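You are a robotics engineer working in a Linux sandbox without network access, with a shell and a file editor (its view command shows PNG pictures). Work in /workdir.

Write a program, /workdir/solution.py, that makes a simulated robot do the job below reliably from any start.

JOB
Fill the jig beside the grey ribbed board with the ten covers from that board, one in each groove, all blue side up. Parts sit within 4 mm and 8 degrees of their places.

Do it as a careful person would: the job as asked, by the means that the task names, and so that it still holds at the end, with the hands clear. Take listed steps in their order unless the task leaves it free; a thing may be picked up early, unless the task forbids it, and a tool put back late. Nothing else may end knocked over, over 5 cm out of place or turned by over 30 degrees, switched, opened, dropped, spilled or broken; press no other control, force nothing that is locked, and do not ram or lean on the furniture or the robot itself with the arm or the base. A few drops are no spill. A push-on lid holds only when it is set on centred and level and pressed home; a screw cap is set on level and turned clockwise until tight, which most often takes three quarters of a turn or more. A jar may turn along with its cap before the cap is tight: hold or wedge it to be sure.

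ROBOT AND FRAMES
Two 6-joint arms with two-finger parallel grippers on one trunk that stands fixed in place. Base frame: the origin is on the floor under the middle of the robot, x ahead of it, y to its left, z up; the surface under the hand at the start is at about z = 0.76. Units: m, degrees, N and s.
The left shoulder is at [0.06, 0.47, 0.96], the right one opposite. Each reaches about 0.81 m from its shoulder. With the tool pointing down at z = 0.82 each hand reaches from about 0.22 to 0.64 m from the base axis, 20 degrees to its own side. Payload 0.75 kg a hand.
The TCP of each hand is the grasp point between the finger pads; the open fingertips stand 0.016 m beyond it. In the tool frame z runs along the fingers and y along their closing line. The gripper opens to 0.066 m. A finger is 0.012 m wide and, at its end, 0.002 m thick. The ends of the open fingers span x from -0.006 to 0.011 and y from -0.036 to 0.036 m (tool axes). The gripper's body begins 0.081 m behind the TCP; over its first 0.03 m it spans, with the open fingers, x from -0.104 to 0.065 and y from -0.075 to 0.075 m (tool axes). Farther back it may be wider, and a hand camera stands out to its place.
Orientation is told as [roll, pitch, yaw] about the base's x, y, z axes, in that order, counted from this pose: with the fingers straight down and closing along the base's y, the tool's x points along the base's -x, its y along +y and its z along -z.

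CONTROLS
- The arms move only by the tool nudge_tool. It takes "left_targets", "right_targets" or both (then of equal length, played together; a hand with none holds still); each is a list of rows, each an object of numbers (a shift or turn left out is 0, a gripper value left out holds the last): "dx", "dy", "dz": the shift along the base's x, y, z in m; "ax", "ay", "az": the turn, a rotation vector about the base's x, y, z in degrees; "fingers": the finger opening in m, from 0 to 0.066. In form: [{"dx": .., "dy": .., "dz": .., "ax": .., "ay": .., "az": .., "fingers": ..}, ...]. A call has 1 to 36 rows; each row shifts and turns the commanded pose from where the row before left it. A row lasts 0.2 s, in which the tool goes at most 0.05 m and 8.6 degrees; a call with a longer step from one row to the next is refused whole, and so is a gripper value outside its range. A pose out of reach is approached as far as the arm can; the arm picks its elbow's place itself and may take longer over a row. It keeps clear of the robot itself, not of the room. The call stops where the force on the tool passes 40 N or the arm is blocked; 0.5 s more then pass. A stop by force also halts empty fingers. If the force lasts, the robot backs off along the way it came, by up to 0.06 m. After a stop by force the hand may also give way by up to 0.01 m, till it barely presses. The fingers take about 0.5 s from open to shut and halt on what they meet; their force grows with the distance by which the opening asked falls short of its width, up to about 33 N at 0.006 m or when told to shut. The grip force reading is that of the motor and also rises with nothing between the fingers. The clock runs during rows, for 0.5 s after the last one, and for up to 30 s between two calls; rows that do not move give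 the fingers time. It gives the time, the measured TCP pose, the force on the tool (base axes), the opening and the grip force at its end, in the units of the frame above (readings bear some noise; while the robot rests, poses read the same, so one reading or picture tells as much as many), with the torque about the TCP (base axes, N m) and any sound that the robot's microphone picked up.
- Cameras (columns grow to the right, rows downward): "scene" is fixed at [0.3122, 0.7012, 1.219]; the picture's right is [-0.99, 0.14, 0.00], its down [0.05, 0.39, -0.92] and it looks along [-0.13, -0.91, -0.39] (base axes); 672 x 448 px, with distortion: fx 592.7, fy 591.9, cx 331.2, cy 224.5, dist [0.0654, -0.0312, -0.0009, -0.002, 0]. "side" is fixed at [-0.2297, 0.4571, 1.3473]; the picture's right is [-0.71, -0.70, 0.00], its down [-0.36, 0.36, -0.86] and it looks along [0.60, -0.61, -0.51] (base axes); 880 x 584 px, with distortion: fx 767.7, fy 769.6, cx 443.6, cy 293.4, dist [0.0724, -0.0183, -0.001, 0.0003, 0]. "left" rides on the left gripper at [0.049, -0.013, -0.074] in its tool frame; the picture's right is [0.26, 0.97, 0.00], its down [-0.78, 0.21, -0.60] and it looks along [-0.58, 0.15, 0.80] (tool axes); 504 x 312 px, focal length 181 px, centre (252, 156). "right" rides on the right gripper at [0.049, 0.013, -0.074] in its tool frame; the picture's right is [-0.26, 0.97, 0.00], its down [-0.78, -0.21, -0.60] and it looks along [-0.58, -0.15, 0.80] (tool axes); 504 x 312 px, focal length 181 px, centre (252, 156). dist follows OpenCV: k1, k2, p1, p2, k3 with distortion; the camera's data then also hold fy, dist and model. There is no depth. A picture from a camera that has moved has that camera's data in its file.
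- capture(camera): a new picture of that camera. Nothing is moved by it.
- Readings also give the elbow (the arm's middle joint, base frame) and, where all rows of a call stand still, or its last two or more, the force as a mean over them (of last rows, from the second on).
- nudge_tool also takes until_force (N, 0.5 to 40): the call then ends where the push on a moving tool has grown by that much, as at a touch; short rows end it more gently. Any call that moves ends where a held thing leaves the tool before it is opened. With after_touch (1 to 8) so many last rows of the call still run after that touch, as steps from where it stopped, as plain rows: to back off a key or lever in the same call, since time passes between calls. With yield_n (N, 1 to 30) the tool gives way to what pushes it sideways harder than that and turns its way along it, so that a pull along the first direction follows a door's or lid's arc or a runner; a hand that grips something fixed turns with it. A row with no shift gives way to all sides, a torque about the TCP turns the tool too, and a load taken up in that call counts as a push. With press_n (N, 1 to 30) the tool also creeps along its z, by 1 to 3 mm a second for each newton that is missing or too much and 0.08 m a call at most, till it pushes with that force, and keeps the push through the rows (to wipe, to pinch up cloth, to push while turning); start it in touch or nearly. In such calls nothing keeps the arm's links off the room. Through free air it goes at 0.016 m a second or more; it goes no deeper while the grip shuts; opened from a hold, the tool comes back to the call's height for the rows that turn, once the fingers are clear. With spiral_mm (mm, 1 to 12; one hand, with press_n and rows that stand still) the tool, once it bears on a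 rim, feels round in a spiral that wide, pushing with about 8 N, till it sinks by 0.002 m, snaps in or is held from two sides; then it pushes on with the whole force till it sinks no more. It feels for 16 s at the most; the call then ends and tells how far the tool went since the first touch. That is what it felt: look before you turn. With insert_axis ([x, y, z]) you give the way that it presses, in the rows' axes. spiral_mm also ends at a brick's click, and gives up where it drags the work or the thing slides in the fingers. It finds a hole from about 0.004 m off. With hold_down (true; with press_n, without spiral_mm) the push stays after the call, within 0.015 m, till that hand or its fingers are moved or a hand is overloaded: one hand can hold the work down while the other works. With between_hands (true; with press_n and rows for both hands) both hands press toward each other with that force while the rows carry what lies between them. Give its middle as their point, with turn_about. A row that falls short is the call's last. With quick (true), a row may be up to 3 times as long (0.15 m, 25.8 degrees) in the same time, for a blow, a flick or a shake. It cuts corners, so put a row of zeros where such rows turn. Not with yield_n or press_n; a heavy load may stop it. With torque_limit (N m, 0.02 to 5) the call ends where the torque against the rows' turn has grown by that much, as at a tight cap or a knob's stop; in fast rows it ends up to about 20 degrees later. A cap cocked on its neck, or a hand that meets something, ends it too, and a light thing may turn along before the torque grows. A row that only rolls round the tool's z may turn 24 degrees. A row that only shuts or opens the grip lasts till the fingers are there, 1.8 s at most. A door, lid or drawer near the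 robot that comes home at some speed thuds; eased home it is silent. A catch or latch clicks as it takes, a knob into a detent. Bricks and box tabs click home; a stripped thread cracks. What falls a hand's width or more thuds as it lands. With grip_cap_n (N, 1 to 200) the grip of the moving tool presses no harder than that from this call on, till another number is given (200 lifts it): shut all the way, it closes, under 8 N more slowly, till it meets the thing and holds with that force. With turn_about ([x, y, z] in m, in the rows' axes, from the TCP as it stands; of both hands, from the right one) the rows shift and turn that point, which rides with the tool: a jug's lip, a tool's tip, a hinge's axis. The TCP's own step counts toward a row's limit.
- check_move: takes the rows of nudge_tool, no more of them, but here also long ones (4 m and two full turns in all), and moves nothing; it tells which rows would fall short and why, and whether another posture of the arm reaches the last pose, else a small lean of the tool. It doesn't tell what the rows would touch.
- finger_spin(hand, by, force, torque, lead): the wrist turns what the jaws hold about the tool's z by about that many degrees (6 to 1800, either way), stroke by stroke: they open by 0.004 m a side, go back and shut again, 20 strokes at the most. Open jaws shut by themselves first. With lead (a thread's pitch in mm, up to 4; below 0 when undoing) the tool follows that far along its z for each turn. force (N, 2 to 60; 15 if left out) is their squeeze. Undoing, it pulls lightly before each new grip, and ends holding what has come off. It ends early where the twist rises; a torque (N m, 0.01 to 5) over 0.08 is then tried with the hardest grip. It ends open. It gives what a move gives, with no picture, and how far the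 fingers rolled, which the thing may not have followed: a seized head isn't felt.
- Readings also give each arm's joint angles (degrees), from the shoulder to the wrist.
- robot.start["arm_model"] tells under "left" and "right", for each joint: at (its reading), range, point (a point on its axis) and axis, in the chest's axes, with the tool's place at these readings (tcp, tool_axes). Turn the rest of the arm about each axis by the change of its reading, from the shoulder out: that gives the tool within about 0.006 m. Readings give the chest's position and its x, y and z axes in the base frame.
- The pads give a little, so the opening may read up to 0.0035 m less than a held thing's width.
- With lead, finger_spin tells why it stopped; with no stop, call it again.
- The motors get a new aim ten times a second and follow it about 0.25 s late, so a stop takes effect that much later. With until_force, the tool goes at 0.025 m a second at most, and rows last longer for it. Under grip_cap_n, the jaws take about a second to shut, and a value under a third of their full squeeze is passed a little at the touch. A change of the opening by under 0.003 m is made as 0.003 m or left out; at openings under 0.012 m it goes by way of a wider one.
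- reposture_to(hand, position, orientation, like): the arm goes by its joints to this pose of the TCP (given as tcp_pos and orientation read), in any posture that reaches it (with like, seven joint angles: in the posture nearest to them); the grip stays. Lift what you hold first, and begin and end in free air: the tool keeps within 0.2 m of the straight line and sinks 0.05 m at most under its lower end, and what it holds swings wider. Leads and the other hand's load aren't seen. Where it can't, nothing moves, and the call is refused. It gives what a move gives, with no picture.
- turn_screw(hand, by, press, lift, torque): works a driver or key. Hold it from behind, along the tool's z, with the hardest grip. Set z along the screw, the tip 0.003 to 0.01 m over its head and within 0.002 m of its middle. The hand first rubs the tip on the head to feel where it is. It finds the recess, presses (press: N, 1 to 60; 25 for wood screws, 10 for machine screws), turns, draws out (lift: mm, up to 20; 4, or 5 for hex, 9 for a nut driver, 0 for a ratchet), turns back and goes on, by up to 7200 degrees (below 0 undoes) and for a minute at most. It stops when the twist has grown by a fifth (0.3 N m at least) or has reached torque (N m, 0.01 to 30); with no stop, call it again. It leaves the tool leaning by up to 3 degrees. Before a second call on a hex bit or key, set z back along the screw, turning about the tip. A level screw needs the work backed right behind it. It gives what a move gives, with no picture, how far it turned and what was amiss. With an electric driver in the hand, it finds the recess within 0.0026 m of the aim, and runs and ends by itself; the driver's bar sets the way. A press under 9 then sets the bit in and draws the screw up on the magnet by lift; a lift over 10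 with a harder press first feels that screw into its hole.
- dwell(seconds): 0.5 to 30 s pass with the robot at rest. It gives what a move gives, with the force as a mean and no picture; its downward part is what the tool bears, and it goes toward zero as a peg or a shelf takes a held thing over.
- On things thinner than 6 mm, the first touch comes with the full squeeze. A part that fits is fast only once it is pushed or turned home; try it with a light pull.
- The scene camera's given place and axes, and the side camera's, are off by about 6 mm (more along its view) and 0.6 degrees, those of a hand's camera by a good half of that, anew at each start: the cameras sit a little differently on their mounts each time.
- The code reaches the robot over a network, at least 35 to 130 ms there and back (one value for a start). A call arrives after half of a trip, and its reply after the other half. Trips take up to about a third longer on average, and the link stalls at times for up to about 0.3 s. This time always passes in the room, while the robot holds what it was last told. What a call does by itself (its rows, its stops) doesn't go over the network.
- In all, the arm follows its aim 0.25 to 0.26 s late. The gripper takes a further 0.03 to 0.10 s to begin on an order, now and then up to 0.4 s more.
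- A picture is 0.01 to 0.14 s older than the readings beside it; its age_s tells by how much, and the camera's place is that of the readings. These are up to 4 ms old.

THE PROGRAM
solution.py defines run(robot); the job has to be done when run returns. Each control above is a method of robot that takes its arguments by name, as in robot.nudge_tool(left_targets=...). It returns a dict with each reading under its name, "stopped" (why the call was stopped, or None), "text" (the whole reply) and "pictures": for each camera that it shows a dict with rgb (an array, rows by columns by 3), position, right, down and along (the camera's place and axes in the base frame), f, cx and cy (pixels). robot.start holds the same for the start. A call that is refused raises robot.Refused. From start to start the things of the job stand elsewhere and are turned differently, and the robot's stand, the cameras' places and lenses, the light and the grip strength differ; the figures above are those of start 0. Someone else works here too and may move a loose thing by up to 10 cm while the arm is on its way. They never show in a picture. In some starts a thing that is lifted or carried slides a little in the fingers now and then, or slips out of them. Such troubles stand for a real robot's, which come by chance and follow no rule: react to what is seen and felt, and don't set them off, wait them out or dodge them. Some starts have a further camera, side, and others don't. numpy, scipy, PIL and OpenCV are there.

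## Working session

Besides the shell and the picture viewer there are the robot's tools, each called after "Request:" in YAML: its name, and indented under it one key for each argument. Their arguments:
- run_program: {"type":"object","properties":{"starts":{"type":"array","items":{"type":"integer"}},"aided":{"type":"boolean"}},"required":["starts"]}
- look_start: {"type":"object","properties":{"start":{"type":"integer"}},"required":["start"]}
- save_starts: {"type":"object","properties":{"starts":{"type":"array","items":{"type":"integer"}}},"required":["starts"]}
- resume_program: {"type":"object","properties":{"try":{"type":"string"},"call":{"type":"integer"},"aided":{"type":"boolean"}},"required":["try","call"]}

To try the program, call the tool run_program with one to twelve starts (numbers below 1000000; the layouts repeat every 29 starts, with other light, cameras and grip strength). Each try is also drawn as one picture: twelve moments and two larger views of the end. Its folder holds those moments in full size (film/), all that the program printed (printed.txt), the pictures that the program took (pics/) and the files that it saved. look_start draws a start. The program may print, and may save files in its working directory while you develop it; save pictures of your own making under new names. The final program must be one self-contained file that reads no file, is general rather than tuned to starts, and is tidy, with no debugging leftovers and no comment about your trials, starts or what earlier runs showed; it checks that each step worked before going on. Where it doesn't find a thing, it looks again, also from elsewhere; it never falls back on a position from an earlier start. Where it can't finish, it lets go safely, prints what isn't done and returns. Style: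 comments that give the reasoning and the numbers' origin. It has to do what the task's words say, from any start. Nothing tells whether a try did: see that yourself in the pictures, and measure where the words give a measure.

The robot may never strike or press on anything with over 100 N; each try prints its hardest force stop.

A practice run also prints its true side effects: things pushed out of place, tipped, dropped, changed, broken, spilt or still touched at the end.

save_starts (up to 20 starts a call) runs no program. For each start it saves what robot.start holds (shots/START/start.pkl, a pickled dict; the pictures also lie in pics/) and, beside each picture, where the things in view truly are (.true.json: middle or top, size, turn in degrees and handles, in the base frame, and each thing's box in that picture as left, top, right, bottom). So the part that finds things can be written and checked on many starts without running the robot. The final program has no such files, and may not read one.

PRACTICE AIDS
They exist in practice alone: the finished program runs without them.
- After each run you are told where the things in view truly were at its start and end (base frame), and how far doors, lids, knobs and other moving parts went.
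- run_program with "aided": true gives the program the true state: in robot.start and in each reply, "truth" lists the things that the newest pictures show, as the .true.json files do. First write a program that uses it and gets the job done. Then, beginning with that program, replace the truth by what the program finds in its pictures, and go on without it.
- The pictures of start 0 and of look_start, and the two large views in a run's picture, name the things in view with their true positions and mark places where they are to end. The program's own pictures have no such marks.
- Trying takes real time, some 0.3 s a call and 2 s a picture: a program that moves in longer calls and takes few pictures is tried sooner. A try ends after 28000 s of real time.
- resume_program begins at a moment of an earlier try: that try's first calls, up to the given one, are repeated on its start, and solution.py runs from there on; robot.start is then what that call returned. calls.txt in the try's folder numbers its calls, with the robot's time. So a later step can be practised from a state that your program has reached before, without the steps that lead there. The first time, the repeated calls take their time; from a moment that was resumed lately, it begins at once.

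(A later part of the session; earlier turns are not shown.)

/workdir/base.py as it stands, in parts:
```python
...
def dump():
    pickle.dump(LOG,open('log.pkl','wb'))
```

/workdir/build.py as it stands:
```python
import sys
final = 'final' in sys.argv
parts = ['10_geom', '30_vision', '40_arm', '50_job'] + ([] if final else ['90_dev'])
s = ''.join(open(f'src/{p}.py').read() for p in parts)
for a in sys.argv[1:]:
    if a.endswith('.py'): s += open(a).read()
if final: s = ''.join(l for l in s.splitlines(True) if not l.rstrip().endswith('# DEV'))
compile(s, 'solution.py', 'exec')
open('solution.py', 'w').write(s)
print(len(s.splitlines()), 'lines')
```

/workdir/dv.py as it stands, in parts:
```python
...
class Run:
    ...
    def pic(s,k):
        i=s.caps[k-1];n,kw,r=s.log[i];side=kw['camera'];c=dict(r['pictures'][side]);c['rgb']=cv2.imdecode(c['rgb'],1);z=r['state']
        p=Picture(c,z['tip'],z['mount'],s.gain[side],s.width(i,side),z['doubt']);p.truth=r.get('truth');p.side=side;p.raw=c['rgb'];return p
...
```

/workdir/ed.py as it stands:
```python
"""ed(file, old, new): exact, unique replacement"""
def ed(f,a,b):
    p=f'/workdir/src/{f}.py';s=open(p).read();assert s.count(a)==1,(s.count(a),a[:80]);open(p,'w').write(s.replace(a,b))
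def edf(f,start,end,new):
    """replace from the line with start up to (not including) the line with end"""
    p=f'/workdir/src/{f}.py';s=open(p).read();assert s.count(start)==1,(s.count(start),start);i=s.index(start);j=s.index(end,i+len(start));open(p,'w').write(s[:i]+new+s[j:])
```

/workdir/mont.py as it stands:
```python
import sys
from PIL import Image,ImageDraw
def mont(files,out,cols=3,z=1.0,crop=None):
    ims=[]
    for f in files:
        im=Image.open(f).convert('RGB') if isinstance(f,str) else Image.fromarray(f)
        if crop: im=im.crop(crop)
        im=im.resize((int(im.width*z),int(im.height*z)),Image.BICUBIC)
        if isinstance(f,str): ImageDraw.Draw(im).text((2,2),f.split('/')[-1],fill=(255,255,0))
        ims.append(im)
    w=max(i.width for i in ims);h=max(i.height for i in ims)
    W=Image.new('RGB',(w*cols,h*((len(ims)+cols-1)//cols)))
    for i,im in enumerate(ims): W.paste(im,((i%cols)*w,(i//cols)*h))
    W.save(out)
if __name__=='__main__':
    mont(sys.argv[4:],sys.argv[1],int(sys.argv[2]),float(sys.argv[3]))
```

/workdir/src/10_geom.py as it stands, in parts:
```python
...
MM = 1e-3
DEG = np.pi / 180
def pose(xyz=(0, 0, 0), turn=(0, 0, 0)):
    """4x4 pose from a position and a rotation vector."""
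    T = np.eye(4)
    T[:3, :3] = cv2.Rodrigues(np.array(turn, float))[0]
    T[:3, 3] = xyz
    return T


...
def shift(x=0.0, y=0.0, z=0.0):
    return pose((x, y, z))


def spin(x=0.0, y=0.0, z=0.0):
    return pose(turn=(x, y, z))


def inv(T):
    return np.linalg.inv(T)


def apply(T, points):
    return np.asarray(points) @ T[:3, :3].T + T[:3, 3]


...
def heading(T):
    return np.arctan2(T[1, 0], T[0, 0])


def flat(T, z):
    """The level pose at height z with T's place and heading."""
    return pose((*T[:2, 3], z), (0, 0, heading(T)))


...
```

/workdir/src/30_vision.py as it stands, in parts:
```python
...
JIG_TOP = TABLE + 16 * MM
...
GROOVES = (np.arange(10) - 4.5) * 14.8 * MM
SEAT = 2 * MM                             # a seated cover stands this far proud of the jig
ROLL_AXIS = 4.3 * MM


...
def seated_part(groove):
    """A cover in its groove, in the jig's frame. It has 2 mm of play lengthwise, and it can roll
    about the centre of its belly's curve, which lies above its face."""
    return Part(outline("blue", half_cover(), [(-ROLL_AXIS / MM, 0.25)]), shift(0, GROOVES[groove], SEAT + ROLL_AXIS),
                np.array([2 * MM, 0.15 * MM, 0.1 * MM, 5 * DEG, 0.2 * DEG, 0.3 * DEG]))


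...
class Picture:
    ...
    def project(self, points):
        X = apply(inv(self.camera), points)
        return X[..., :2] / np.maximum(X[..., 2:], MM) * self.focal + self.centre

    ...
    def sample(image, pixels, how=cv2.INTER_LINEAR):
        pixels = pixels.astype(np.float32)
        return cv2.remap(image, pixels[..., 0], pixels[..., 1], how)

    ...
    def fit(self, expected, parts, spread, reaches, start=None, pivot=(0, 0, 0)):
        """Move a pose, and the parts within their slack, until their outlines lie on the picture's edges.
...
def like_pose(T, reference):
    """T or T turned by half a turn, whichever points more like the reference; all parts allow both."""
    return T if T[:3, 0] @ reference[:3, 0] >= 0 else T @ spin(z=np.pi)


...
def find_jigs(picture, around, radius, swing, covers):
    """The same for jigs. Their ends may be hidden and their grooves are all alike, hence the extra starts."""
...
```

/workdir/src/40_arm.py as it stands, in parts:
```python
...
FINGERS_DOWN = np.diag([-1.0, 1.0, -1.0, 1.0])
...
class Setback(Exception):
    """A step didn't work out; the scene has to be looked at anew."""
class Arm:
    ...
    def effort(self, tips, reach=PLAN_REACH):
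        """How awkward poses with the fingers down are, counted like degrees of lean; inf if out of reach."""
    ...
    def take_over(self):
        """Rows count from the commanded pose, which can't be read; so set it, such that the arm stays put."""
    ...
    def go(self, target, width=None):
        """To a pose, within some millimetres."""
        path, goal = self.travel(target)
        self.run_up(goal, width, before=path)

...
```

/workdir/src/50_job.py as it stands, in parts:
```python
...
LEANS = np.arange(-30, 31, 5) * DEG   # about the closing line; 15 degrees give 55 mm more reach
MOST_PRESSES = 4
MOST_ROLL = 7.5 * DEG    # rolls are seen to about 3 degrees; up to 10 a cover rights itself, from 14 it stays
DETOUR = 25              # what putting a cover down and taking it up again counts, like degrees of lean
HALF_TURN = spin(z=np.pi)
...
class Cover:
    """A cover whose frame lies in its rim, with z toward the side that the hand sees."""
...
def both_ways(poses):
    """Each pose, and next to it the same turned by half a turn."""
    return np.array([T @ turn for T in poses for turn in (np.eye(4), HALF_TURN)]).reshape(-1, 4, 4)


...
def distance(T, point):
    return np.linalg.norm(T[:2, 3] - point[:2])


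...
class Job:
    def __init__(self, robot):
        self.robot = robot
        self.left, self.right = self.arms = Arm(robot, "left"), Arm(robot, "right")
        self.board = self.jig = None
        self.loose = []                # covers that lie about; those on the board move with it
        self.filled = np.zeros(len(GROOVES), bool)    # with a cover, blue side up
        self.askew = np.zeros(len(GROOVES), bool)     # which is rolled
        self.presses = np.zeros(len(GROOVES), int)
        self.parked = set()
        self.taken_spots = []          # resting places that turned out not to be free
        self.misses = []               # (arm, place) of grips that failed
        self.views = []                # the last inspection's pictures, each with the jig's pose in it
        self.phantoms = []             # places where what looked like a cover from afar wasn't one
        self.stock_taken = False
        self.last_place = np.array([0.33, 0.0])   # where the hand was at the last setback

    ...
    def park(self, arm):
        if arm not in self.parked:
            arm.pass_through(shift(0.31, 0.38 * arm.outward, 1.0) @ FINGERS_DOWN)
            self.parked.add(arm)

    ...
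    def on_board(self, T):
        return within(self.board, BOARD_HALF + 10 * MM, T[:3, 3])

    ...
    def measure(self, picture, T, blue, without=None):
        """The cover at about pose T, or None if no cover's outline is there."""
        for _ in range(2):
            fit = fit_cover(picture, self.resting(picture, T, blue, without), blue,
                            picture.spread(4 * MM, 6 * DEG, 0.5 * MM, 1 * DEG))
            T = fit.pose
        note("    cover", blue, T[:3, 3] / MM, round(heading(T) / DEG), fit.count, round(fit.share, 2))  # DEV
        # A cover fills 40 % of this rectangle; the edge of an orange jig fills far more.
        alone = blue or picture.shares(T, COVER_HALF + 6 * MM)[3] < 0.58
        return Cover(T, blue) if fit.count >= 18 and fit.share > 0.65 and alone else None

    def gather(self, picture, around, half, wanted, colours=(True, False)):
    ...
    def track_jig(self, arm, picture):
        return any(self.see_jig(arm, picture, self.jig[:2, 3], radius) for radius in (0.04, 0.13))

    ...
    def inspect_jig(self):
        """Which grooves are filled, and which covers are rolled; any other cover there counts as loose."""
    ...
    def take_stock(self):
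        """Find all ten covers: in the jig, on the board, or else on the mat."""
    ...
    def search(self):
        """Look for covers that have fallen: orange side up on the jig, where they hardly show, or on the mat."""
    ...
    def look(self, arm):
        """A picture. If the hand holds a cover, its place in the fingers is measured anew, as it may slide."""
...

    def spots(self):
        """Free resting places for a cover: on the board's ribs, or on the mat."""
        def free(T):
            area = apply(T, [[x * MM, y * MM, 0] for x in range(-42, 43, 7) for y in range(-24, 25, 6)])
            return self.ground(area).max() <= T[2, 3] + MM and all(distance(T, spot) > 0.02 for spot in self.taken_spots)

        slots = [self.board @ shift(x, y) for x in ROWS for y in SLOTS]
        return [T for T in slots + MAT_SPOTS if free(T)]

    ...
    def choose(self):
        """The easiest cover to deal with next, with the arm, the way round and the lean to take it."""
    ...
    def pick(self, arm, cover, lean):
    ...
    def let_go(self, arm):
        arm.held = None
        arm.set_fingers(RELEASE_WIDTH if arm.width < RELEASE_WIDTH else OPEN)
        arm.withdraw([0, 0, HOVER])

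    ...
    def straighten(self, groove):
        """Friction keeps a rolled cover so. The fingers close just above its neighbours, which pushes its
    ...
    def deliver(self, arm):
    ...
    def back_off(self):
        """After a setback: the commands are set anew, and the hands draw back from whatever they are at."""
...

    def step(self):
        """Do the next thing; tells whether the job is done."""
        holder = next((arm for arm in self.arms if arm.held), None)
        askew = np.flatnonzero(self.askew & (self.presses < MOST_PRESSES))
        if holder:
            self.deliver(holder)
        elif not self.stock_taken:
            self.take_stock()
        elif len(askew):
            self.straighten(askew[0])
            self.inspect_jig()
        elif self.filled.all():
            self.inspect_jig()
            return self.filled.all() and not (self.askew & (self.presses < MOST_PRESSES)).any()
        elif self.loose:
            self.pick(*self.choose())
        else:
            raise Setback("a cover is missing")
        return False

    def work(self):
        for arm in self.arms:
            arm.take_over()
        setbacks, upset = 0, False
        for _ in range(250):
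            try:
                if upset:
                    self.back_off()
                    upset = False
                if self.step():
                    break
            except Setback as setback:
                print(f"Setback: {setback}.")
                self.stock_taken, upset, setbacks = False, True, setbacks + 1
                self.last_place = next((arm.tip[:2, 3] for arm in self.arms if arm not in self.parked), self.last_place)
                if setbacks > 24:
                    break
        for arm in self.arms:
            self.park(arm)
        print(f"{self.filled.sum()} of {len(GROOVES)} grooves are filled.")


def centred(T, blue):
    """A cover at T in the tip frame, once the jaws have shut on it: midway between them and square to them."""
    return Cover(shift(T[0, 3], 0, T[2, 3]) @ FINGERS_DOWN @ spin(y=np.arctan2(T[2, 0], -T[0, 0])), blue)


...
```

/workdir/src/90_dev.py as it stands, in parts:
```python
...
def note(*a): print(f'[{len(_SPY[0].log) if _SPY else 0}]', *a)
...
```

```bash
cd /workdir && cp -r src src_023 && cat > e1.py <<'E'
from ed import *
ed('50_job','''        return Cover(T, blue) if fit.count >= 18 and fit.share > 0.65 and alone else None
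''','''        # Highlights can take up much of the outline, but only on the mat does glare look like a cover.
        sure = fit.count >= 18 and fit.share > (0.45 if self.on_board(T) else 0.65)
        return Cover(T, blue) if sure and alone else None
''')
edf('50_job','    def step(self):','def centred','''    def step(self):
        """Do the next thing that the job needs."""
        holder = next((arm for arm in self.arms if arm.held), None)
        if holder:
            self.deliver(holder)
        elif not self.stock_taken:
            self.take_stock()
        elif len(self.to_straighten()):
            self.straighten(self.to_straighten()[0])
            self.inspect_jig()
        elif self.filled.all():
            self.inspect_jig()
            self.done = self.filled.all() and not len(self.to_straighten())
        elif self.loose:
            self.pick(*self.choose())
        else:
            raise Setback("a cover is missing")

    def leave(self, patient):
        """Put down what is held, on a resting place while there is patience, and take the hands away."""
        for arm in self.arms:
            if arm.held and patient:
                arm.held.set_aside = True
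                return self.deliver(arm)
        for arm in self.arms:
            if arm.held:
                arm.go(pose((*arm.tip[:2, 3], JIG_TOP + 10 * MM), (0, 0, heading(arm.tip @ FINGERS_DOWN))) @ FINGERS_DOWN)
                self.let_go(arm)
        for arm in self.arms:
            self.park(arm)

    def attempt(self, action, *arguments):
        """After a setback the hands draw back first, and then stock is taken anew."""
        try:
            if self.upset:
                self.back_off()
                self.upset = False
            action(*arguments)
        except Setback as setback:
            print(f"Setback: {setback}.")
            self.stock_taken, self.upset, self.setbacks = False, True, self.setbacks + 1
            self.last_place = next((arm.tip[:2, 3] for arm in self.arms if arm not in self.parked), self.last_place)

    def work(self):
        for arm in self.arms:
            arm.take_over()
        for _ in range(MOST_STEPS):
            if not self.done and self.setbacks < MOST_SETBACKS:
                self.attempt(self.step)
        for tries in range(10):
            if len(self.parked) < len(self.arms):
                self.attempt(self.leave, tries < 5)
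        self.report()

    def report(self):
        undone = [f"groove {groove + 1} has no cover with its blue side up" for groove in np.flatnonzero(~self.filled)]
        undone += [f"the cover in groove {groove + 1} may not lie level" for groove in np.flatnonzero(self.askew)]
        undone += [f"the {arm.side} hand isn't clear of the work" for arm in self.arms if arm not in self.parked]
        if not (self.done or undone):
            undone = ["the last look at the jig"]
        print("Not done: " + "; ".join(undone) + "." if undone else "All ten covers lie in the jig, blue side up.")


''')
ed('50_job','''    def spots(self):
''','''    def to_straighten(self):
        return np.flatnonzero(self.askew & (self.presses < MOST_PRESSES))

    def spots(self):
''')
ed('50_job','''        self.stock_taken = False
        self.last_place''','''        self.stock_taken = self.upset = self.done = False
        self.setbacks = 0
        self.last_place''')
ed('50_job','''MOST_PRESSES = 4
''','''MOST_STEPS = 300         # a blue cover takes two steps and an orange one five, so about 40 in all
MOST_SETBACKS = 30       # room for every cover to slip, and for each to be hard to pick up again
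MOST_PRESSES = 4         # on one cover; if it still seems rolled then, the pictures mislead
''')
ed('30_vision','ROLL_AXIS = 4.3 * MM\n','ROLL_AXIS = 4.3 * MM                      # from a cover\'s face up to the centre of its belly\'s curve\n')
E
python3 e1.py && python3 build.py && cat > x10.py <<'E'

def _run(robot):
    job = Job(robot); rng = robot.rng
    for arm in job.arms: arm.take_over()
    want = int(rng.integers(8, 10))
    while job.filled.sum() < want or not any(a.held and a.held.blue and not a.held.deep and not a.held.set_aside for a in job.arms):
        job.attempt(job.step)
        if job.done or job.setbacks > 6: return
    filled = job.filled.copy()
    def truth():
        jig = None
        for n, kw, r in robot.log[::-1]:
            tr = r.get('truth') or []
            J = [t for t in tr if 'number eight' in t['name']]
            if J:
                jig = pose(J[0]['centre'], (0, 0, J[0]['yaw'] * DEG))
                if jig[:3, 0] @ job.jig[:3, 0] < 0: jig = jig @ HALF_TURN
                C = [(apply(inv(jig), t['centre']), t['yaw'] * DEG - heading(jig), t['tilt']) for t in tr if 'moulded' in t['name']]
                return [c for c in C if abs(c[0][0]) < .04 and abs(c[0][1]) < .085 and c[0][2] > .0095]
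    for k in range(14):
        arm = next(a for a in job.arms if a.held)
        for _ in range(50):
            T = job.jig @ pose((rng.uniform(-10, 10) * MM, rng.uniform(-60, 60) * MM, (7 + rng.uniform(3, 12)) * MM), (0, 0, rng.normal() * rng.choice([4, 12, 40]) * DEG))
            ways = [W @ inv(arm.held.pose) for W in both_ways([T])]
            tip = min(ways, key=arm.effort)
            if arm.effort(tip) < np.inf and filled[np.abs(GROOVES - (inv(job.jig) @ T)[1, 3]) < 16 * MM].all(): break
        arm.go(tip); job.let_go(arm)
        job.loose = [c for c in job.loose if job.on_board(c.pose)]
        note('SAMPLE', k)
        job.inspect_jig()
        C = truth(); note('TRUE', [(c[0] / MM, round(c[1] / DEG), c[2]) for c in C], 'FOUND', [((inv(job.jig) @ c.pose)[:3, 3] / MM, round((heading(c.pose) - heading(job.jig)) / DEG)) for c in job.loose if not job.on_board(c.pose)])
        if not C or C[0][2] > 60: break
        job.filled[:] = filled; job.askew[:] = False
        c = Cover(job.jig @ pose((*C[0][0][:2], 7 * MM), (0, 0, C[0][1])), True)
        job.loose = [c]
        job.find_again = lambda arm, cover: (lambda p, on: (job.track_jig(arm, p), setattr(cover, 'pose', job.jig @ on), p)[2])(arm.look(), inv(job.jig) @ cover.pose)
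        try: job.pick(*job.choose())
        except Setback as e: print(e); break
E
python3 build.py x10.py
```

```text
1594 lines
1632 lines
```

Request:
run_program:
  starts: [2,12,27,42]
  aided: true

```text
start 2: the program ran to its end; ended at 1132 s after 467 calls; force stops 0; side effects: none; picture: runs/024_start2/film.png
truly, at the start (base frame, m): grooved jig number eight middle [0.38, -0.122, 0.768], turned 61.0 degrees; moulded cover middle [0.258, 0.105, 0.773], turned -95.0 degrees; moulded cover middle [0.246, 0.031, 0.773], turned -94.0 degrees; moulded cover middle [0.296, 0.099, 0.773], turned -101.0 degrees; moulded cover middle [0.285, 0.024, 0.773], turned -97.0 degrees; moulded cover middle [0.335, 0.095, 0.773], turned -97.0 degrees; moulded cover middle [0.323, 0.017, 0.773], turned -94.0 degrees; moulded cover middle [0.374, 0.089, 0.773], turned -100.0 degrees; moulded cover middle [0.362, 0.011, 0.773], turned -92.0 degrees; moulded cover middle [0.412, 0.081, 0.773], turned -105.0 degrees; moulded cover middle [0.4, 0.005, 0.773], turned -104.0 degrees; ribbed board middle [0.329, 0.056, 0.765], turned -99.0 degrees; hand roller middle [0.51, 0.062, 0.772], turned -90.0 degrees; press lever middle [0.609, -0.22, 1.078], turned to -0.0 degrees (shut 0.0, open 80.0); roller wheel middle [0.51, 0.0, 0.775], turned to 0.4 degrees (shut 0.0, open 360.0); plastic cover middle [0.498, 0.28, 0.776], turned -90.0 degrees
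truly, at the end (base frame, m): grooved jig number eight middle [0.38, -0.122, 0.768], turned 61.0 degrees; moulded cover middle [0.36, -0.112, 0.776], turned -119.0 degrees; moulded cover middle [0.335, -0.096, 0.776], turned -118.0 degrees; moulded cover middle [0.373, -0.118, 0.776], turned -119.0 degrees; moulded cover middle [0.402, -0.216, 0.762], turned -178.0 degrees; moulded cover middle [0.386, -0.122, 0.777], turned -119.0 degrees; moulded cover middle [0.322, -0.09, 0.776], turned 61.0 degrees; moulded cover middle [0.413, -0.14, 0.776], turned 61.0 degrees; moulded cover middle [0.347, -0.104, 0.776], turned -119.0 degrees; moulded cover middle [0.401, -0.131, 0.776], turned -119.0 degrees; moulded cover middle [0.439, -0.153, 0.776], turned -118.0 degrees; roller wheel middle [0.51, 0.0, 0.775], turned to 0.4 degrees (shut 0.0, open 360.0); ribbed board middle [0.329, 0.057, 0.765], turned -99.0 degrees; hand roller middle [0.51, 0.062, 0.772], turned -90.0 degrees; press ram middle [0.62, -0.18, 0.875], slid to 0.0 (shut 0.0, open 0.028); clear key middle [0.61, 0.078, 0.786], slid to -0.0 (shut 0.0, open 0.002)
truly, parts that move: press lever turns from 0 (shut) to 80 (open) degrees: -0 at the start, -0 to -0 on the way, -0 at the end; roller wheel turns from 0 (shut) to 360 (open) degrees: 0.4 at the start, 0.4 to 0.4 on the way, 0.4 at the end; clear key slides from 0 (shut) to 2 (open) mm: -0 at the start, -0 to -0 on the way, -0 at the end; plus-one key slides from 0 (shut) to 2 (open) mm: -0 at the start, -0 to -0 on the way, -0 at the end; press ram slides from 0 (shut) to 28 (open) mm: 0 at the start, 0 to 0 on the way, 0 at the end

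start 12: the program ran to its end; ended at 710 s after 300 calls; force stops 0; side effects: none; picture: runs/024_start12/film.png
truly, at the start (base frame, m): grooved jig number eight middle [0.408, -0.017, 0.768], turned -99.0 degrees; moulded cover middle [0.306, 0.238, 0.773], turned -88.0 degrees; moulded cover middle [0.303, 0.163, 0.773], turned -88.0 degrees; moulded cover middle [0.345, 0.237, 0.773], turned -94.0 degrees; moulded cover middle [0.342, 0.16, 0.773], turned -91.0 degrees; moulded cover middle [0.384, 0.237, 0.773], turned -90.0 degrees; moulded cover middle [0.381, 0.158, 0.773], turned -87.0 degrees; moulded cover middle [0.423, 0.236, 0.773], turned -93.0 degrees; moulded cover middle [0.42, 0.157, 0.773], turned -85.0 degrees; moulded cover middle [0.462, 0.232, 0.773], turned -98.0 degrees; moulded cover middle [0.459, 0.155, 0.773], turned -97.0 degrees; ribbed board middle [0.383, 0.198, 0.765], turned -92.0 degrees; roller wheel middle [0.56, 0.1, 0.775], turned to 0.4 degrees (shut 0.0, open 360.0); plastic cover middle [0.548, 0.38, 0.776], turned -90.0 degrees; plastic cover middle [0.563, 0.381, 0.776], turned -90.0 degrees; plastic cover middle [0.578, 0.38, 0.776], turned -90.0 degrees
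truly, at the end (base frame, m): grooved jig number eight middle [0.408, -0.017, 0.768], turned -99.0 degrees; moulded cover middle [0.342, -0.005, 0.776], turned -100.0 degrees; moulded cover middle [0.371, -0.01, 0.776], turned -99.0 degrees; moulded cover middle [0.357, -0.008, 0.776], turned -100.0 degrees; moulded cover middle [0.459, -0.026, 0.776], turned -99.0 degrees; moulded cover middle [0.386, -0.015, 0.776], turned -99.0 degrees; moulded cover middle [0.4, -0.017, 0.776], turned -99.0 degrees; moulded cover middle [0.463, -0.014, 0.781], turned 28.0 degrees; moulded cover middle [0.415, -0.018, 0.776], turned -99.0 degrees; moulded cover middle [0.43, -0.019, 0.776], turned -98.0 degrees; moulded cover middle [0.445, -0.02, 0.776], turned -99.0 degrees; roller wheel middle [0.56, 0.1, 0.775], turned to 0.4 degrees (shut 0.0, open 360.0); ribbed board middle [0.383, 0.198, 0.765], turned -92.0 degrees; hand roller middle [0.56, 0.162, 0.772], turned -90.0 degrees; press ram middle [0.67, -0.08, 0.875], slid to 0.0 (shut 0.0, open 0.028); clear key middle [0.66, 0.178, 0.786], slid to -0.0 (shut 0.0, open 0.002)
truly, parts that move: roller wheel turns from 0 (shut) to 360 (open) degrees: 0.4 at the start, 0.4 to 0.4 on the way, 0.4 at the end; clear key slides from 0 (shut) to 2 (open) mm: -0 at the start, -0 to -0 on the way, -0 at the end; press lever turns from 0 (shut) to 80 (open) degrees: -0 at the start, -0 to -0 on the way, -0 at the end; press ram slides from 0 (shut) to 28 (open) mm: 0 at the start, 0 to 0 on the way, 0 at the end; plus-one key slides from 0 (shut) to 2 (open) mm: -0 at the start, -0 to -0 on the way, -0 at the end

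start 27: the program ran to its end; ended at 1313 s after 552 calls; force stops 0; side effects: none; picture: runs/024_start27/film.png
truly, at the start (base frame, m): grooved jig number eight middle [0.442, -0.091, 0.768], turned -81.0 degrees; moulded cover middle [0.292, 0.124, 0.773], turned -84.0 degrees; moulded cover middle [0.295, 0.049, 0.773], turned -84.0 degrees; moulded cover middle [0.331, 0.126, 0.773], turned -90.0 degrees; moulded cover middle [0.334, 0.049, 0.773], turned -87.0 degrees; moulded cover middle [0.37, 0.129, 0.773], turned -86.0 degrees; moulded cover middle [0.373, 0.05, 0.773], turned -83.0 degrees; moulded cover middle [0.409, 0.13, 0.773], turned -89.0 degrees; moulded cover middle [0.412, 0.051, 0.773], turned -81.0 degrees; moulded cover middle [0.448, 0.129, 0.773], turned -94.0 degrees; moulded cover middle [0.451, 0.052, 0.773], turned -93.0 degrees; ribbed board middle [0.371, 0.089, 0.765], turned -88.0 degrees; roller wheel middle [0.56, 0.0, 0.775], turned to 0.4 degrees (shut 0.0, open 360.0); press ram middle [0.67, -0.18, 0.875], slid to 0.0 (shut 0.0, open 0.028); press lever middle [0.659, -0.22, 1.078], turned to -0.0 degrees (shut 0.0, open 80.0); hand roller middle [0.56, 0.062, 0.772], turned -90.0 degrees
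truly, at the end (base frame, m): grooved jig number eight middle [0.442, -0.091, 0.768], turned -81.0 degrees; moulded cover middle [0.405, -0.098, 0.776], turned -80.0 degrees; moulded cover middle [0.374, -0.1, 0.777], turned -82.0 degrees; moulded cover middle [0.435, -0.092, 0.776], turned -80.0 degrees; moulded cover middle [0.334, 0.05, 0.773], turned -87.0 degrees; moulded cover middle [0.464, -0.088, 0.776], turned -80.0 degrees; moulded cover middle [0.393, -0.099, 0.777], turned -81.0 degrees; moulded cover middle [0.385, -0.106, 0.779], turned 99.0 degrees; moulded cover middle [0.42, -0.096, 0.776], turned -80.0 degrees; moulded cover middle [0.478, -0.085, 0.776], turned -81.0 degrees; moulded cover middle [0.45, -0.091, 0.776], turned -80.0 degrees; ribbed board middle [0.371, 0.09, 0.765], turned -88.0 degrees; roller wheel middle [0.56, 0.0, 0.775], turned to 0.4 degrees (shut 0.0, open 360.0); hand roller middle [0.56, 0.062, 0.772], turned -90.0 degrees; press ram middle [0.67, -0.18, 0.875], slid to 0.0 (shut 0.0, open 0.028); clear key middle [0.66, 0.078, 0.786], slid to -0.0 (shut 0.0, open 0.002)
truly, parts that move: roller wheel turns from 0 (shut) to 360 (open) degrees: 0.4 at the start, 0.4 to 0.4 on the way, 0.4 at the end; press ram slides from 0 (shut) to 28 (open) mm: 0 at the start, 0 to 0 on the way, 0 at the end; press lever turns from 0 (shut) to 80 (open) degrees: -0 at the start, -0 to -0 on the way, -0 at the end; clear key slides from 0 (shut) to 2 (open) mm: -0 at the start, -0 to -0 on the way, -0 at the end; plus-one key slides from 0 (shut) to 2 (open) mm: -0 at the start, -0 to -0 on the way, -0 at the end

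start 42: the program ran to its end; ended at 922 s after 367 calls; force stops 0; side effects: none; picture: runs/024_start42/film.png
truly, at the start (base frame, m): grooved jig number eight middle [0.32, -0.14, 0.768], turned -96.0 degrees; moulded cover middle [0.274, 0.136, 0.773], turned -80.0 degrees; moulded cover middle [0.282, 0.062, 0.773], turned -79.0 degrees; moulded cover middle [0.312, 0.141, 0.773], turned -85.0 degrees; moulded cover middle [0.321, 0.065, 0.773], turned -82.0 degrees; moulded cover middle [0.351, 0.148, 0.773], turned -82.0 degrees; moulded cover middle [0.36, 0.069, 0.773], turned -78.0 degrees; moulded cover middle [0.39, 0.152, 0.773], turned -84.0 degrees; moulded cover middle [0.399, 0.074, 0.773], turned -77.0 degrees; moulded cover middle [0.429, 0.154, 0.773], turned -90.0 degrees; moulded cover middle [0.438, 0.078, 0.773], turned -88.0 degrees; press lever middle [0.609, -0.22, 1.078], turned to -0.0 degrees (shut 0.0, open 80.0); ribbed board middle [0.356, 0.108, 0.765], turned -83.0 degrees; press ram middle [0.62, -0.18, 0.875], slid to 0.0 (shut 0.0, open 0.028); hand roller middle [0.51, 0.063, 0.772], turned -90.0 degrees; roller wheel middle [0.51, 0.0, 0.775], turned to 0.4 degrees (shut 0.0, open 360.0)
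truly, at the end (base frame, m): grooved jig number eight middle [0.32, -0.14, 0.768], turned -96.0 degrees; moulded cover middle [0.283, -0.137, 0.776], turned -96.0 degrees; moulded cover middle [0.254, -0.133, 0.776], turned -96.0 degrees; moulded cover middle [0.313, -0.138, 0.776], turned -96.0 degrees; moulded cover middle [0.315, 0.066, 0.773], turned -86.0 degrees; moulded cover middle [0.357, -0.143, 0.776], turned -96.0 degrees; moulded cover middle [0.269, -0.134, 0.776], turned -96.0 degrees; moulded cover middle [0.284, 0.074, 0.766], turned 14.0 degrees; moulded cover middle [0.298, -0.137, 0.776], turned -96.0 degrees; moulded cover middle [0.342, -0.142, 0.776], turned -95.0 degrees; moulded cover middle [0.327, -0.139, 0.776], turned -96.0 degrees; ribbed board middle [0.354, 0.118, 0.765], turned -84.0 degrees; hand roller middle [0.51, 0.063, 0.772], turned -90.0 degrees; roller wheel middle [0.51, 0.0, 0.775], turned to 0.4 degrees (shut 0.0, open 360.0); plastic cover middle [0.498, 0.28, 0.776], turned -90.0 degrees; plastic cover middle [0.513, 0.281, 0.776], turned -90.0 degrees
truly, parts that move: press lever turns from 0 (shut) to 80 (open) degrees: -0 at the start, -0 to -0 on the way, -0 at the end; press ram slides from 0 (shut) to 28 (open) mm: 0 at the start, 0 to 0 on the way, 0 at the end; roller wheel turns from 0 (shut) to 360 (open) degrees: 0.4 at the start, 0.4 to 0.4 on the way, 0.4 at the end; clear key slides from 0 (shut) to 2 (open) mm: -0 at the start, -0 to -0 on the way, -0 at the end; plus-one key slides from 0 (shut) to 2 (open) mm: -0 at the start, -0 to -0 on the way, -0 at the end
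```

```bash
cd /workdir && for s in 2 12 27 42; do echo == $s; grep -E "SAMPLE|TRUE|Setback|Error|^the|^a |straighten" runs/024_start$s/printed.txt | cut -c1-170; grep -A40 SAMPLE runs/024_start$s/printed.txt | grep -E "filled" | cut -c1-150; done
```

```text
== 2
Setback: something is in the way over a groove.
[314] SAMPLE 0
[320] TRUE [(array([ -8.6, -29.9,  13. ]), -9, 0)] FOUND []
[331] SAMPLE 1
[337] TRUE [(array([-2.2, 51.4, 13. ]), 11, 0)] FOUND []
[348] SAMPLE 2
[354] TRUE [(array([ 8.9, 43.8, 13. ]), -1, 0)] FOUND []
[364] SAMPLE 3
[370] TRUE [(array([ 1.6, -7.1, 13. ]), -5, 0)] FOUND []
[381] SAMPLE 4
[387] TRUE [(array([ 2.9, 25.6, 13. ]), -165, 0)] FOUND []
[399] SAMPLE 5
[405] TRUE [(array([ 0.6, 27.8, 13. ]), 0, 0)] FOUND []
[415] SAMPLE 6
[421] TRUE [(array([-8.7, 15.7, 13. ]), -155, 0)] FOUND []
[432] SAMPLE 7
[438] TRUE [(array([ 3.5, 12.2, 13. ]), -121, 0)] FOUND []
[447] SAMPLE 8
[453] TRUE [(array([ -3.9, -13.6,  13. ]), 1, 0)] FOUND []
the fingers don't close on a cover
[320]  filled [1 0 1 1 1 1 1 1 1 1] askew [] rolls [ 2.9  0.  -1.9  6.3  3.9  1.9 -0.9 -1.3 -1.4 -1.6]
[337]  filled [1 0 1 1 1 1 1 1 1 1] askew [8] rolls [ 2.1  0.  -0.8  5.2  3.3  2.  -1.5 -1.7  0.  -3.3]
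[354]  filled [1 0 1 1 1 1 1 1 1 1] askew [7 8] rolls [ 2.8  0.  -0.9  5.3  3.6  1.6 -2.1  0.   0.  -1.4]
[370]  filled [1 0 1 1 1 1 1 1 1 1] askew [4] rolls [ 2.6  0.  -1.1  5.5  0.   2.  -1.3 -0.7 -1.3 -0.9]
[387]  filled [1 0 1 1 1 1 1 1 1 1] askew [6] rolls [ 2.4  0.  -1.8  4.4  3.2  1.2  0.  -4.  -1.7 -1.1]
[405]  filled [1 0 1 1 1 1 1 1 1 1] askew [6 7] rolls [ 2.4  0.  -0.9  5.3  4.   1.9  0.   0.  -1.8 -1. ]
[421]  filled [1 0 1 1 1 1 1 1 1 1] askew [6] rolls [ 3.1  0.  -0.8  5.1  3.8  3.4  0.  -0.2 -1.7 -1.6]
[438]  filled [1 0 1 1 1 1 1 1 1 1] askew [] rolls [ 2.9  0.  -0.6  6.1  4.7  3.4  0.9  0.7 -1.3 -1.1]
[453]  filled [1 0 1 1 1 1 1 1 1 1] askew [] rolls [ 2.8  0.  -1.   4.9  2.1  2.4  0.2  0.5 -1.3 -1.2]
== 12
Setback: the left hand has lost its cover.
[280] SAMPLE 0
[286] TRUE [(array([ -5.3, -24.1,  13. ]), -176, 0)] FOUND []
the right hand has lost its cover
[286]  filled [0 1 1 1 1 1 1 1 1 1] askew [] rolls [ 0.   1.6 -0.1 -6.1  0.1 -0.7 -0.7 -1.5 -3.6 -3.8]
== 27
Setback: the jig isn't where it was.
Setback: a cover isn't where it was.
Setback: the jig isn't where it was.
Setback: the jig isn't where it was.
Setback: the jig isn't where it was.
Setback: the jig isn't where it was.
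[447] SAMPLE 0
[453] TRUE [(array([  9.1, -31.8,  13. ]), 5, 0)] FOUND []
[463] SAMPLE 1
[469] TRUE [(array([-3.8, 20.8, 13. ]), -4, 0)] FOUND []
[483] SAMPLE 2
[489] TRUE [(array([  7.6, -41.7,  13. ]), 194, 0)] FOUND []
[499] SAMPLE 3
[505] TRUE [(array([10.4, 14.6, 13. ]), 170, 0)] FOUND []
[514] SAMPLE 4
[520] TRUE [(array([ -4.7, -23.5,  13. ]), 168, 0)] FOUND []
[529] SAMPLE 5
[535] TRUE [(array([ -3.4, -53.1,  13. ]), 182, 0)] FOUND []
the fingers don't close on a cover
[453]  filled [1 1 1 1 1 1 1 1 0 0] askew [3] rolls [ 5.6  2.3  0.6 15.9  2.   4.   2.4  5.2  0.   0. ]
[469]  filled [1 1 1 1 1 1 1 1 0 0] askew [] rolls [ 4.3  0.7 -1.2 -0.6  0.4  0.2 -6.   3.8  0.   0. ]
[489]  filled [1 1 1 1 1 1 1 1 0 0] askew [2] rolls [5.  1.3 0.  0.1 1.6 4.7 1.7 5.5 0.  0. ]
[505]  filled [1 1 1 1 1 1 1 1 0 0] askew [] rolls [ 4.6  1.2 -0.4  0.   1.2  1.  -5.1  4.8  0.   0. ]
[520]  filled [1 1 1 1 1 1 1 1 0 0] askew [] rolls [ 4.1  1.4  1.8 -0.1  2.5  3.8  2.3  5.2  0.   0. ]
[535]  filled [1 1 1 1 1 1 1 1 0 0] askew [0 1] rolls [ 0.  20.3 -0.1 -1.2  0.4  2.4 -2.5  4.4  0.   0. ]
== 42
Setback: the left hand has lost its cover.
Setback: the left hand has lost its cover.
Setback: the fingers don't close on a cover.
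Setback: the left hand has lost its cover.
Setback: the fingers don't close on a cover.
Setback: the fingers don't close on a cover.
Setback: the fingers don't close on a cover.
```

```bash
cd /workdir && cat > m15.py <<'E'
"""data set of blue strays on seated covers: three views each, levelled"""
from dv import *
import re,glob
class Stub:
    def level(s,p,f,h):
        turn=spin(*np.cross(f.pose[:3,2],[0,0,1]));pv=shift(*p.tip[:3,3]);ch=pv@turn@inv(pv);rise=h-(ch@f.pose)[2,3]
        p.tip=shift(z=rise)@ch@p.tip;p.doubt=np.array([f.doubt[2],f.doubt[3:5].max()]);return shift(z=rise)@ch@f.pose
def sets(name):
    R=Run(name);L=[l for l in open(f'runs/{name}/printed.txt') if l.strip()];out=[];views=[];pic=None
    for l in L:
        m=re.search(r'picture (\d+)',l)
        if m: pic=int(m[1])
        m=re.search(r'  jig \[([^\]]*)\] (\S+)',l)
        if m: views.append((pic,pose(np.array(m[1].split(),float)*MM,(0,0,float(m[2])*DEG))))
        m=re.search(r' filled \[([^\]]*)\]',l)
        if m:
            filled=np.array(m[1].split(),int)>0;V=[]
            for k,J in views[-3:]:
                p=R.pic(k);fits=find_jigs(p,J,.04,60,[seated_part(g) for g in np.flatnonzero(filled)])
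                if not fits: break
                f=max(fits,key=lambda f:f.count-.5*distance(f.pose,J[:2,3])/MM);V.append((p,flat(Stub().level(p,f,JIG_TOP),JIG_TOP)))
            else:
                tr=next((p.truth for p,_ in V if any('number eight' in t['name'] for t in p.truth or [])),None)
                if not tr: continue
                J=next(pose((*t['centre'][:2],JIG_TOP),(0,0,t['yaw']*DEG)) for t in tr if 'number eight' in t['name']);J=like_pose(J,V[0][1])
                C=[(*(apply(inv(J),t['centre'])/MM),(t['yaw']-heading(J)/DEG+90)%180-90,t['tilt']) for t in tr if 'moulded' in t['name']]
                out.append(dict(name=name,pic=views[-3][0],views=V,filled=filled,covers=np.array([c for c in C if abs(c[0])<55 and abs(c[1])<105]).reshape(-1,5)))
    return out
if __name__=='__main__':
    for a in sys.argv[1:]:
        for d in sorted(glob.glob(f'runs/{a}*')):
            D=sets(d[5:])
            for s in D:
                for p,_ in s['views']:
                    p.truth=None;p.us=p.debug=None
                    for k in ('rgb','blurred','classes','known','clear'): setattr(p,k,getattr(p,k).astype(np.float16))
            pickle.dump(D,open(f'ds/{d[5:]}.pkl','wb'));print(d,len(D),flush=True)
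def load(*pats):
    D=[s for a in pats for f in sorted(glob.glob(f'ds/{a}*')) for s in pickle.load(open(f,'rb'))]
    for s in D:
        for p,_ in s['views']:
            for k in ('rgb','blurred','classes','known','clear'): setattr(p,k,getattr(p,k).astype(np.float32))
    return D
E
mkdir -p ds; df -h . | tail -1; time python3 m15.py 024 023 && cat > m16.py <<'E'
from m15 import *
D=load('024');ims=[]
for s in [s for s in D if (s['covers'][:,2]>4).any()][:16:4]+[]:
    print(s['name'],s['pic'],s['covers'][s['covers'][:,2]>4])
    for p,J in s['views']:
        x,y=np.meshgrid(np.arange(-45,45,.33)*MM,np.arange(-90,90,.33)*MM,indexing='ij')
        ims.append(p.sample(p.raw,p.project(apply(J@shift(z=7*MM),np.dstack([x,y,0*x]))),cv2.INTER_CUBIC))
mont(ims,'v/a.png',cols=3,z=.95)
E
python3 m16.py
```

```text
/dev/vda        252G  4.0G   78G   5% /
runs/024_start12 2
runs/024_start2 10
runs/024_start27 12
runs/024_start42 6
runs/023_start1 6
runs/023_start11 7
runs/023_start14 7
runs/023_start16 14
runs/023_start3 9
runs/023_start5 5
024_start12 76 [[ -5.29 -24.12   5.     4.     0.  ]]
024_start2 101 [[ 1.64 -7.09  5.   -5.    0.  ]]
024_start2 121 [[ 3.51 12.23  5.   59.    0.  ]]
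024_start27 145 [[  7.57 -41.7    5.    14.     0.  ]]
real	1m17.051s
user	1m58.624s
sys	0m1.412s
```

View /workdir/v/a.png

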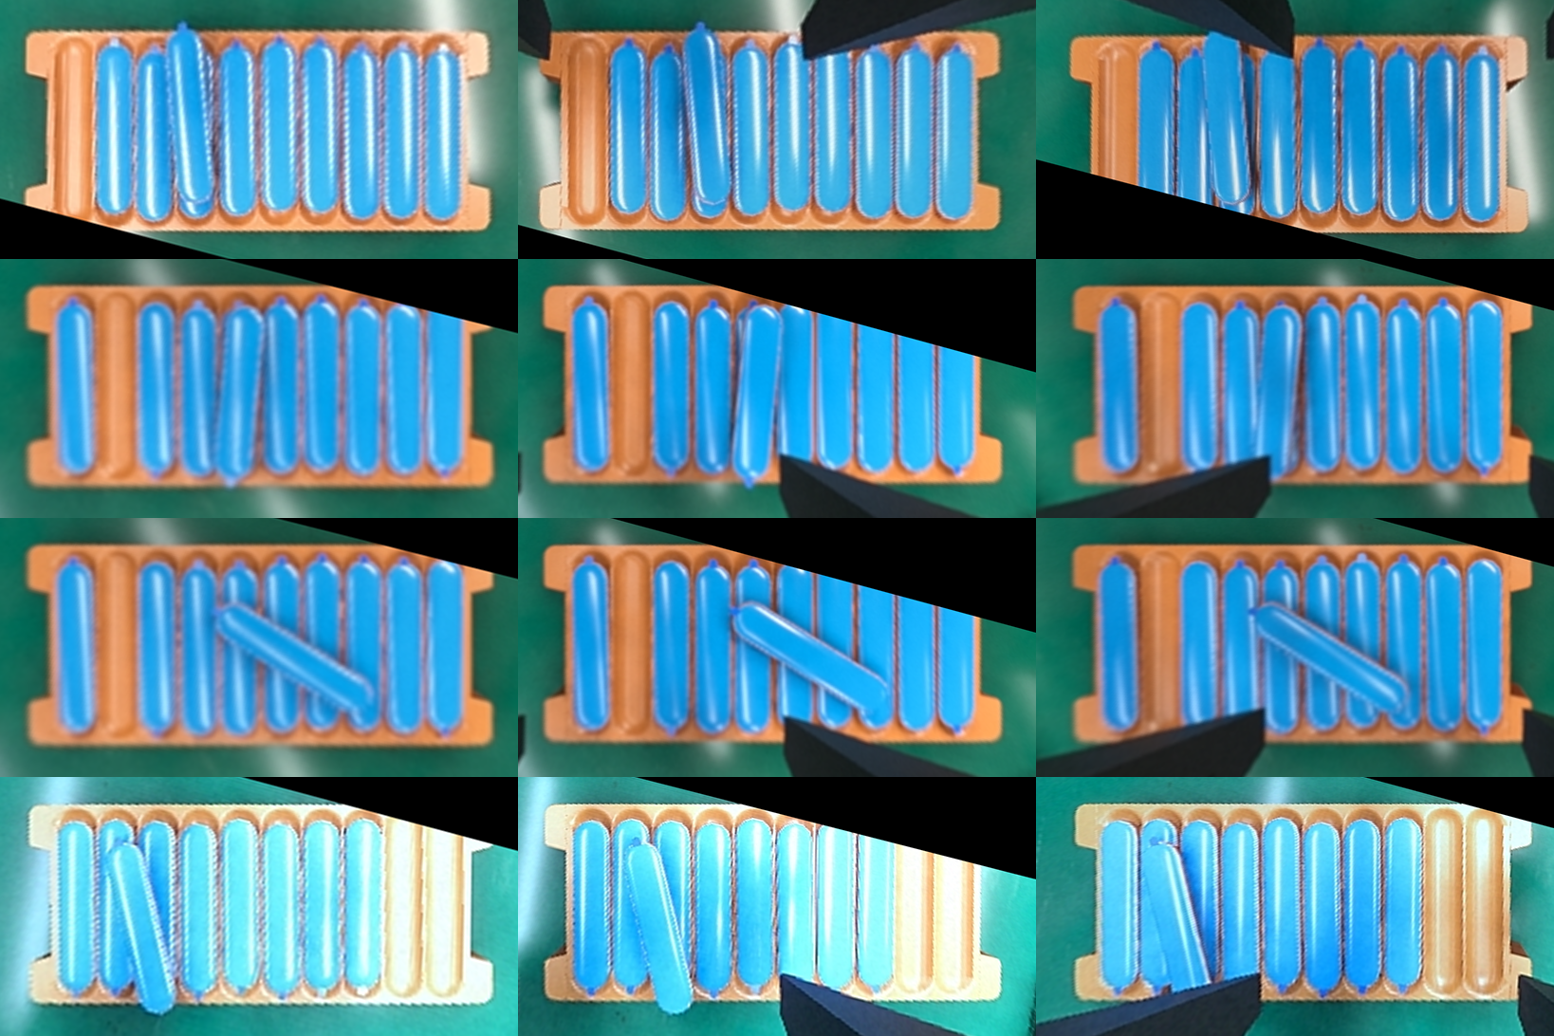

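```bash
cd /workdir && for s in 2 12 27; do echo == $s; grep . runs/024_start$s/printed.txt | grep -v -E "band|roll |picture" | awk '/TRUE/{b=""} {b=b"\n"$0} END{print b}' | cut -c1-150; done; grep -h -E "shut|held" runs/024_start2/printed.txt | tail -22 | cut -c1-120
```

```text
== 2

[453] TRUE [(array([ -3.9, -13.6,  13. ]), 1, 0)] FOUND []
[453] choose right True [ 392.1 -127.4  783. ] 63 lean 0 effort -493
[455]    level 578 0.89 turn [ 0.8 -0.5] rise -0.2 tilt [2.  2.5] lift -0.6 doubt [0.2 0.2]
[455]   jig [ 380.9 -118.7  776. ] 62.6
[455]   away [ 0.9  1.  -0.9  0.9 -0.6 -0.3]
[456]    settle 0 [ 1.3 -1.8 -0.1]
[457]    settle 1 [ 0.1 -1.5  0.4]
[458]    settle 2 [0.6 0.3 0.6]
[459]   shut 0.0 [ 0.9  1.1 -0.9]
[463]    level 579 0.89 turn [-0.  0.] rise -0.1 tilt [1.9 2.6] lift -0.7 doubt [0.1 0.2]
[463]   jig [ 381.1 -118.8  776. ] 62.5
[463]   away [-0.5  0.4 -0.6  0.   0.1 -0.1]
[464]    settle 0 [0.6 0.5 0.4]
[465]   shut 0.0 [-0.1  0.5  1.8]
the fingers don't close on a cover
cpu 41.894982237
== 12

[286] TRUE [(array([ -5.3, -24.1,  13. ]), -176, 0)] FOUND []
[286] choose right True [430. -24. 783.] 85 lean 15 effort -471
[289]    level 651 0.91 turn [-0.8 -0.3] rise 0.4 tilt [-0.7 -0.6] lift -1.2 doubt [0.2 0.3]
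[289]   jig [406.7 -15.8 776. ] 81.3
[289]   away [-0.3  0.8  1.4 -0.8 -0.2 -0.1]
[290]    settle 0 [-0.7 -0.5  0.1]
[291]   shut 0.0097 [ 0.4 -1.1 -1.4]
[295]    level 652 0.91 turn [ 0.  -0.1] rise -0.1 tilt [-0.7 -0.7] lift -1.4 doubt [0.1 0.2]
[295]   jig [406.7 -15.9 776. ] 81.2
[295]   away [-0.6 -0.3 -1.8 -0.1 -0.   0.1]
[296]    settle 0 [ 0.   0.2 -1.7]
[297]    settle 1 [ 0.1 -1.5 -2.1]
[298]    settle 2 [-0.4 -0.8  0.4]
[299]   shut 0.0097 [ 0.7 -2.3 -1.7]
the right hand has lost its cover
cpu 23.711856623
== 27

[535] TRUE [(array([ -3.4, -53.1,  13. ]), 182, 0)] FOUND []
[535] choose right True [387.5 -97.6 783. ] 101 lean 0 effort -480
[538]    level 319 0.81 turn [0.2 0.1] rise -0.4 tilt [-1.9 -1.7] lift -1.9 doubt [0.3 0.5]
[538]   jig [441.8 -92.4 776. ] -81.1
[538]   away [-0.5  0.5  1.   0.5 -0.4  0.8]
[539]    settle 0 [ 0.7 -1.1 -0.7]
[540]    settle 1 [-0.9  1.   0.2]
[541]    settle 2 [ 0.7 -0.4 -0.5]
[542]   shut 0.0 [ 1.   0.2 -1.9]
[546]    level 333 0.84 turn [ 0.1 -0.2] rise 0.1 tilt [-1.7 -1.9] lift -1.8 doubt [0.2 0.3]
[546]   jig [441.4 -93.  776. ] -81.0
[546]   away [ 0.3  0.  -0.   0.  -0.  -0.1]
[547]    settle 0 [ 0.9 -1.2 -3. ]
[548]    settle 1 [ 1.9 -1.2 -2.7]
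[549]    settle 2 [ 0.9 -2.  -2.8]
[550]   shut 0.0 [ 2.2 -0.1 -1.2]
the fingers don't close on a cover
cpu 57.226377621
[298]    held [-1.8 -0.6 -2.6  0.2 -2.8  0.4] tip in cover [11.7  0.5 -7.1] 35 1.0 [0.1 0.2 0.8 1.  1.6 0.4]
[301]    held [-0.2  0.4 -0.8 -0.   0.8 -0.4] tip in cover [11.9  0.2 -6.1] 35 1.0 [0.1 0.2 0.8 1.  1.6 0.4]
[309]   shut 0.0118 [0.8 0.2 0.7]
[311]    held [-0.1  0.  -0.1  0.   0.4 -0.1] tip in cover [ 8.3 -0.  -3. ] 34 0.97 [0.2 0.2 0.8 1.  1.4 0.4]
[326]   shut 0.0118 [ 0.8 -0.2 -0.7]
[328]    held [-0.7 -0.2 -0.8  0.1 -2.   0.2] tip in cover [ 8.9  0.2 -1.3] 24 0.67 [0.2 0.2 0.8 1.  1.8 0.5]
[343]   shut 0.0118 [-0.5  0.4 -0.4]
[345]    held [-0.2  0.2 -0.4  0.  -3.4 -0. ] tip in cover [ 9.7 -0.2 -2.3] 26 0.72 [0.2 0.2 0.8 1.  1.9 0.5]
[359]   shut 0.0118 [0.9 0.9 0.6]
[361]    held [ 1.2 -0.4 -1.7  0.2 -2.6  0.7] tip in cover [ 6.9  0.4 -1.7] 31 0.91 [0.2 0.2 0.8 1.  1.6 0.4]
[375]   shut 0.0605 [ 0.6 -0.1 -0.3]
[377]    held [-0.8  0.5  1.1 -0.3 -0.1  0.3] tip in cover [-0.1 -1.2 -3.2] 26 0.51 [0.4 0.3 0.6 1.  1.3 0.6]
[393]   shut 0.0118 [1.4 0.7 0.8]
[395]    held [-0.6 -0.6 -0.3  0.1 -0.8  0.4] tip in cover [ 8.1  0.5 -3.2] 20 0.59 [0.3 0.2 0.8 1.  1.8 0.5]
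[409]   shut 0.0605 [-0.2 -0.4  0.9]
[411]    held [-0.2  0.4  0.7 -0.4 -0.3  0. ] tip in cover [ 0.2 -0.2 -4.1] 25 0.51 [0.5 0.3 0.6 1.  1.4 0.6]
[427]   shut 0.0118 [-1.5  0.2 -0.3]
[429]    held [-0.7 -0.4 -0.4  0.1 -0.5  0.4] tip in cover [11.2  0.3 -1.9] 17 0.47 [0.2 0.2 0.8 1.  1.9 0.5]
[442]   shut 0.0118 [ 0.2 -0.1 -0.6]
[444]    held [ 0.5 -0.  -0.7  0.1 -1.1  0.3] tip in cover [ 8.2 -0.  -1.4] 17 0.49 [0.2 0.2 0.9 1.  1.8 0.4]
[459]   shut 0.0 [ 0.9  1.1 -0.9]
[465]   shut 0.0 [-0.1  0.5  1.8]
```

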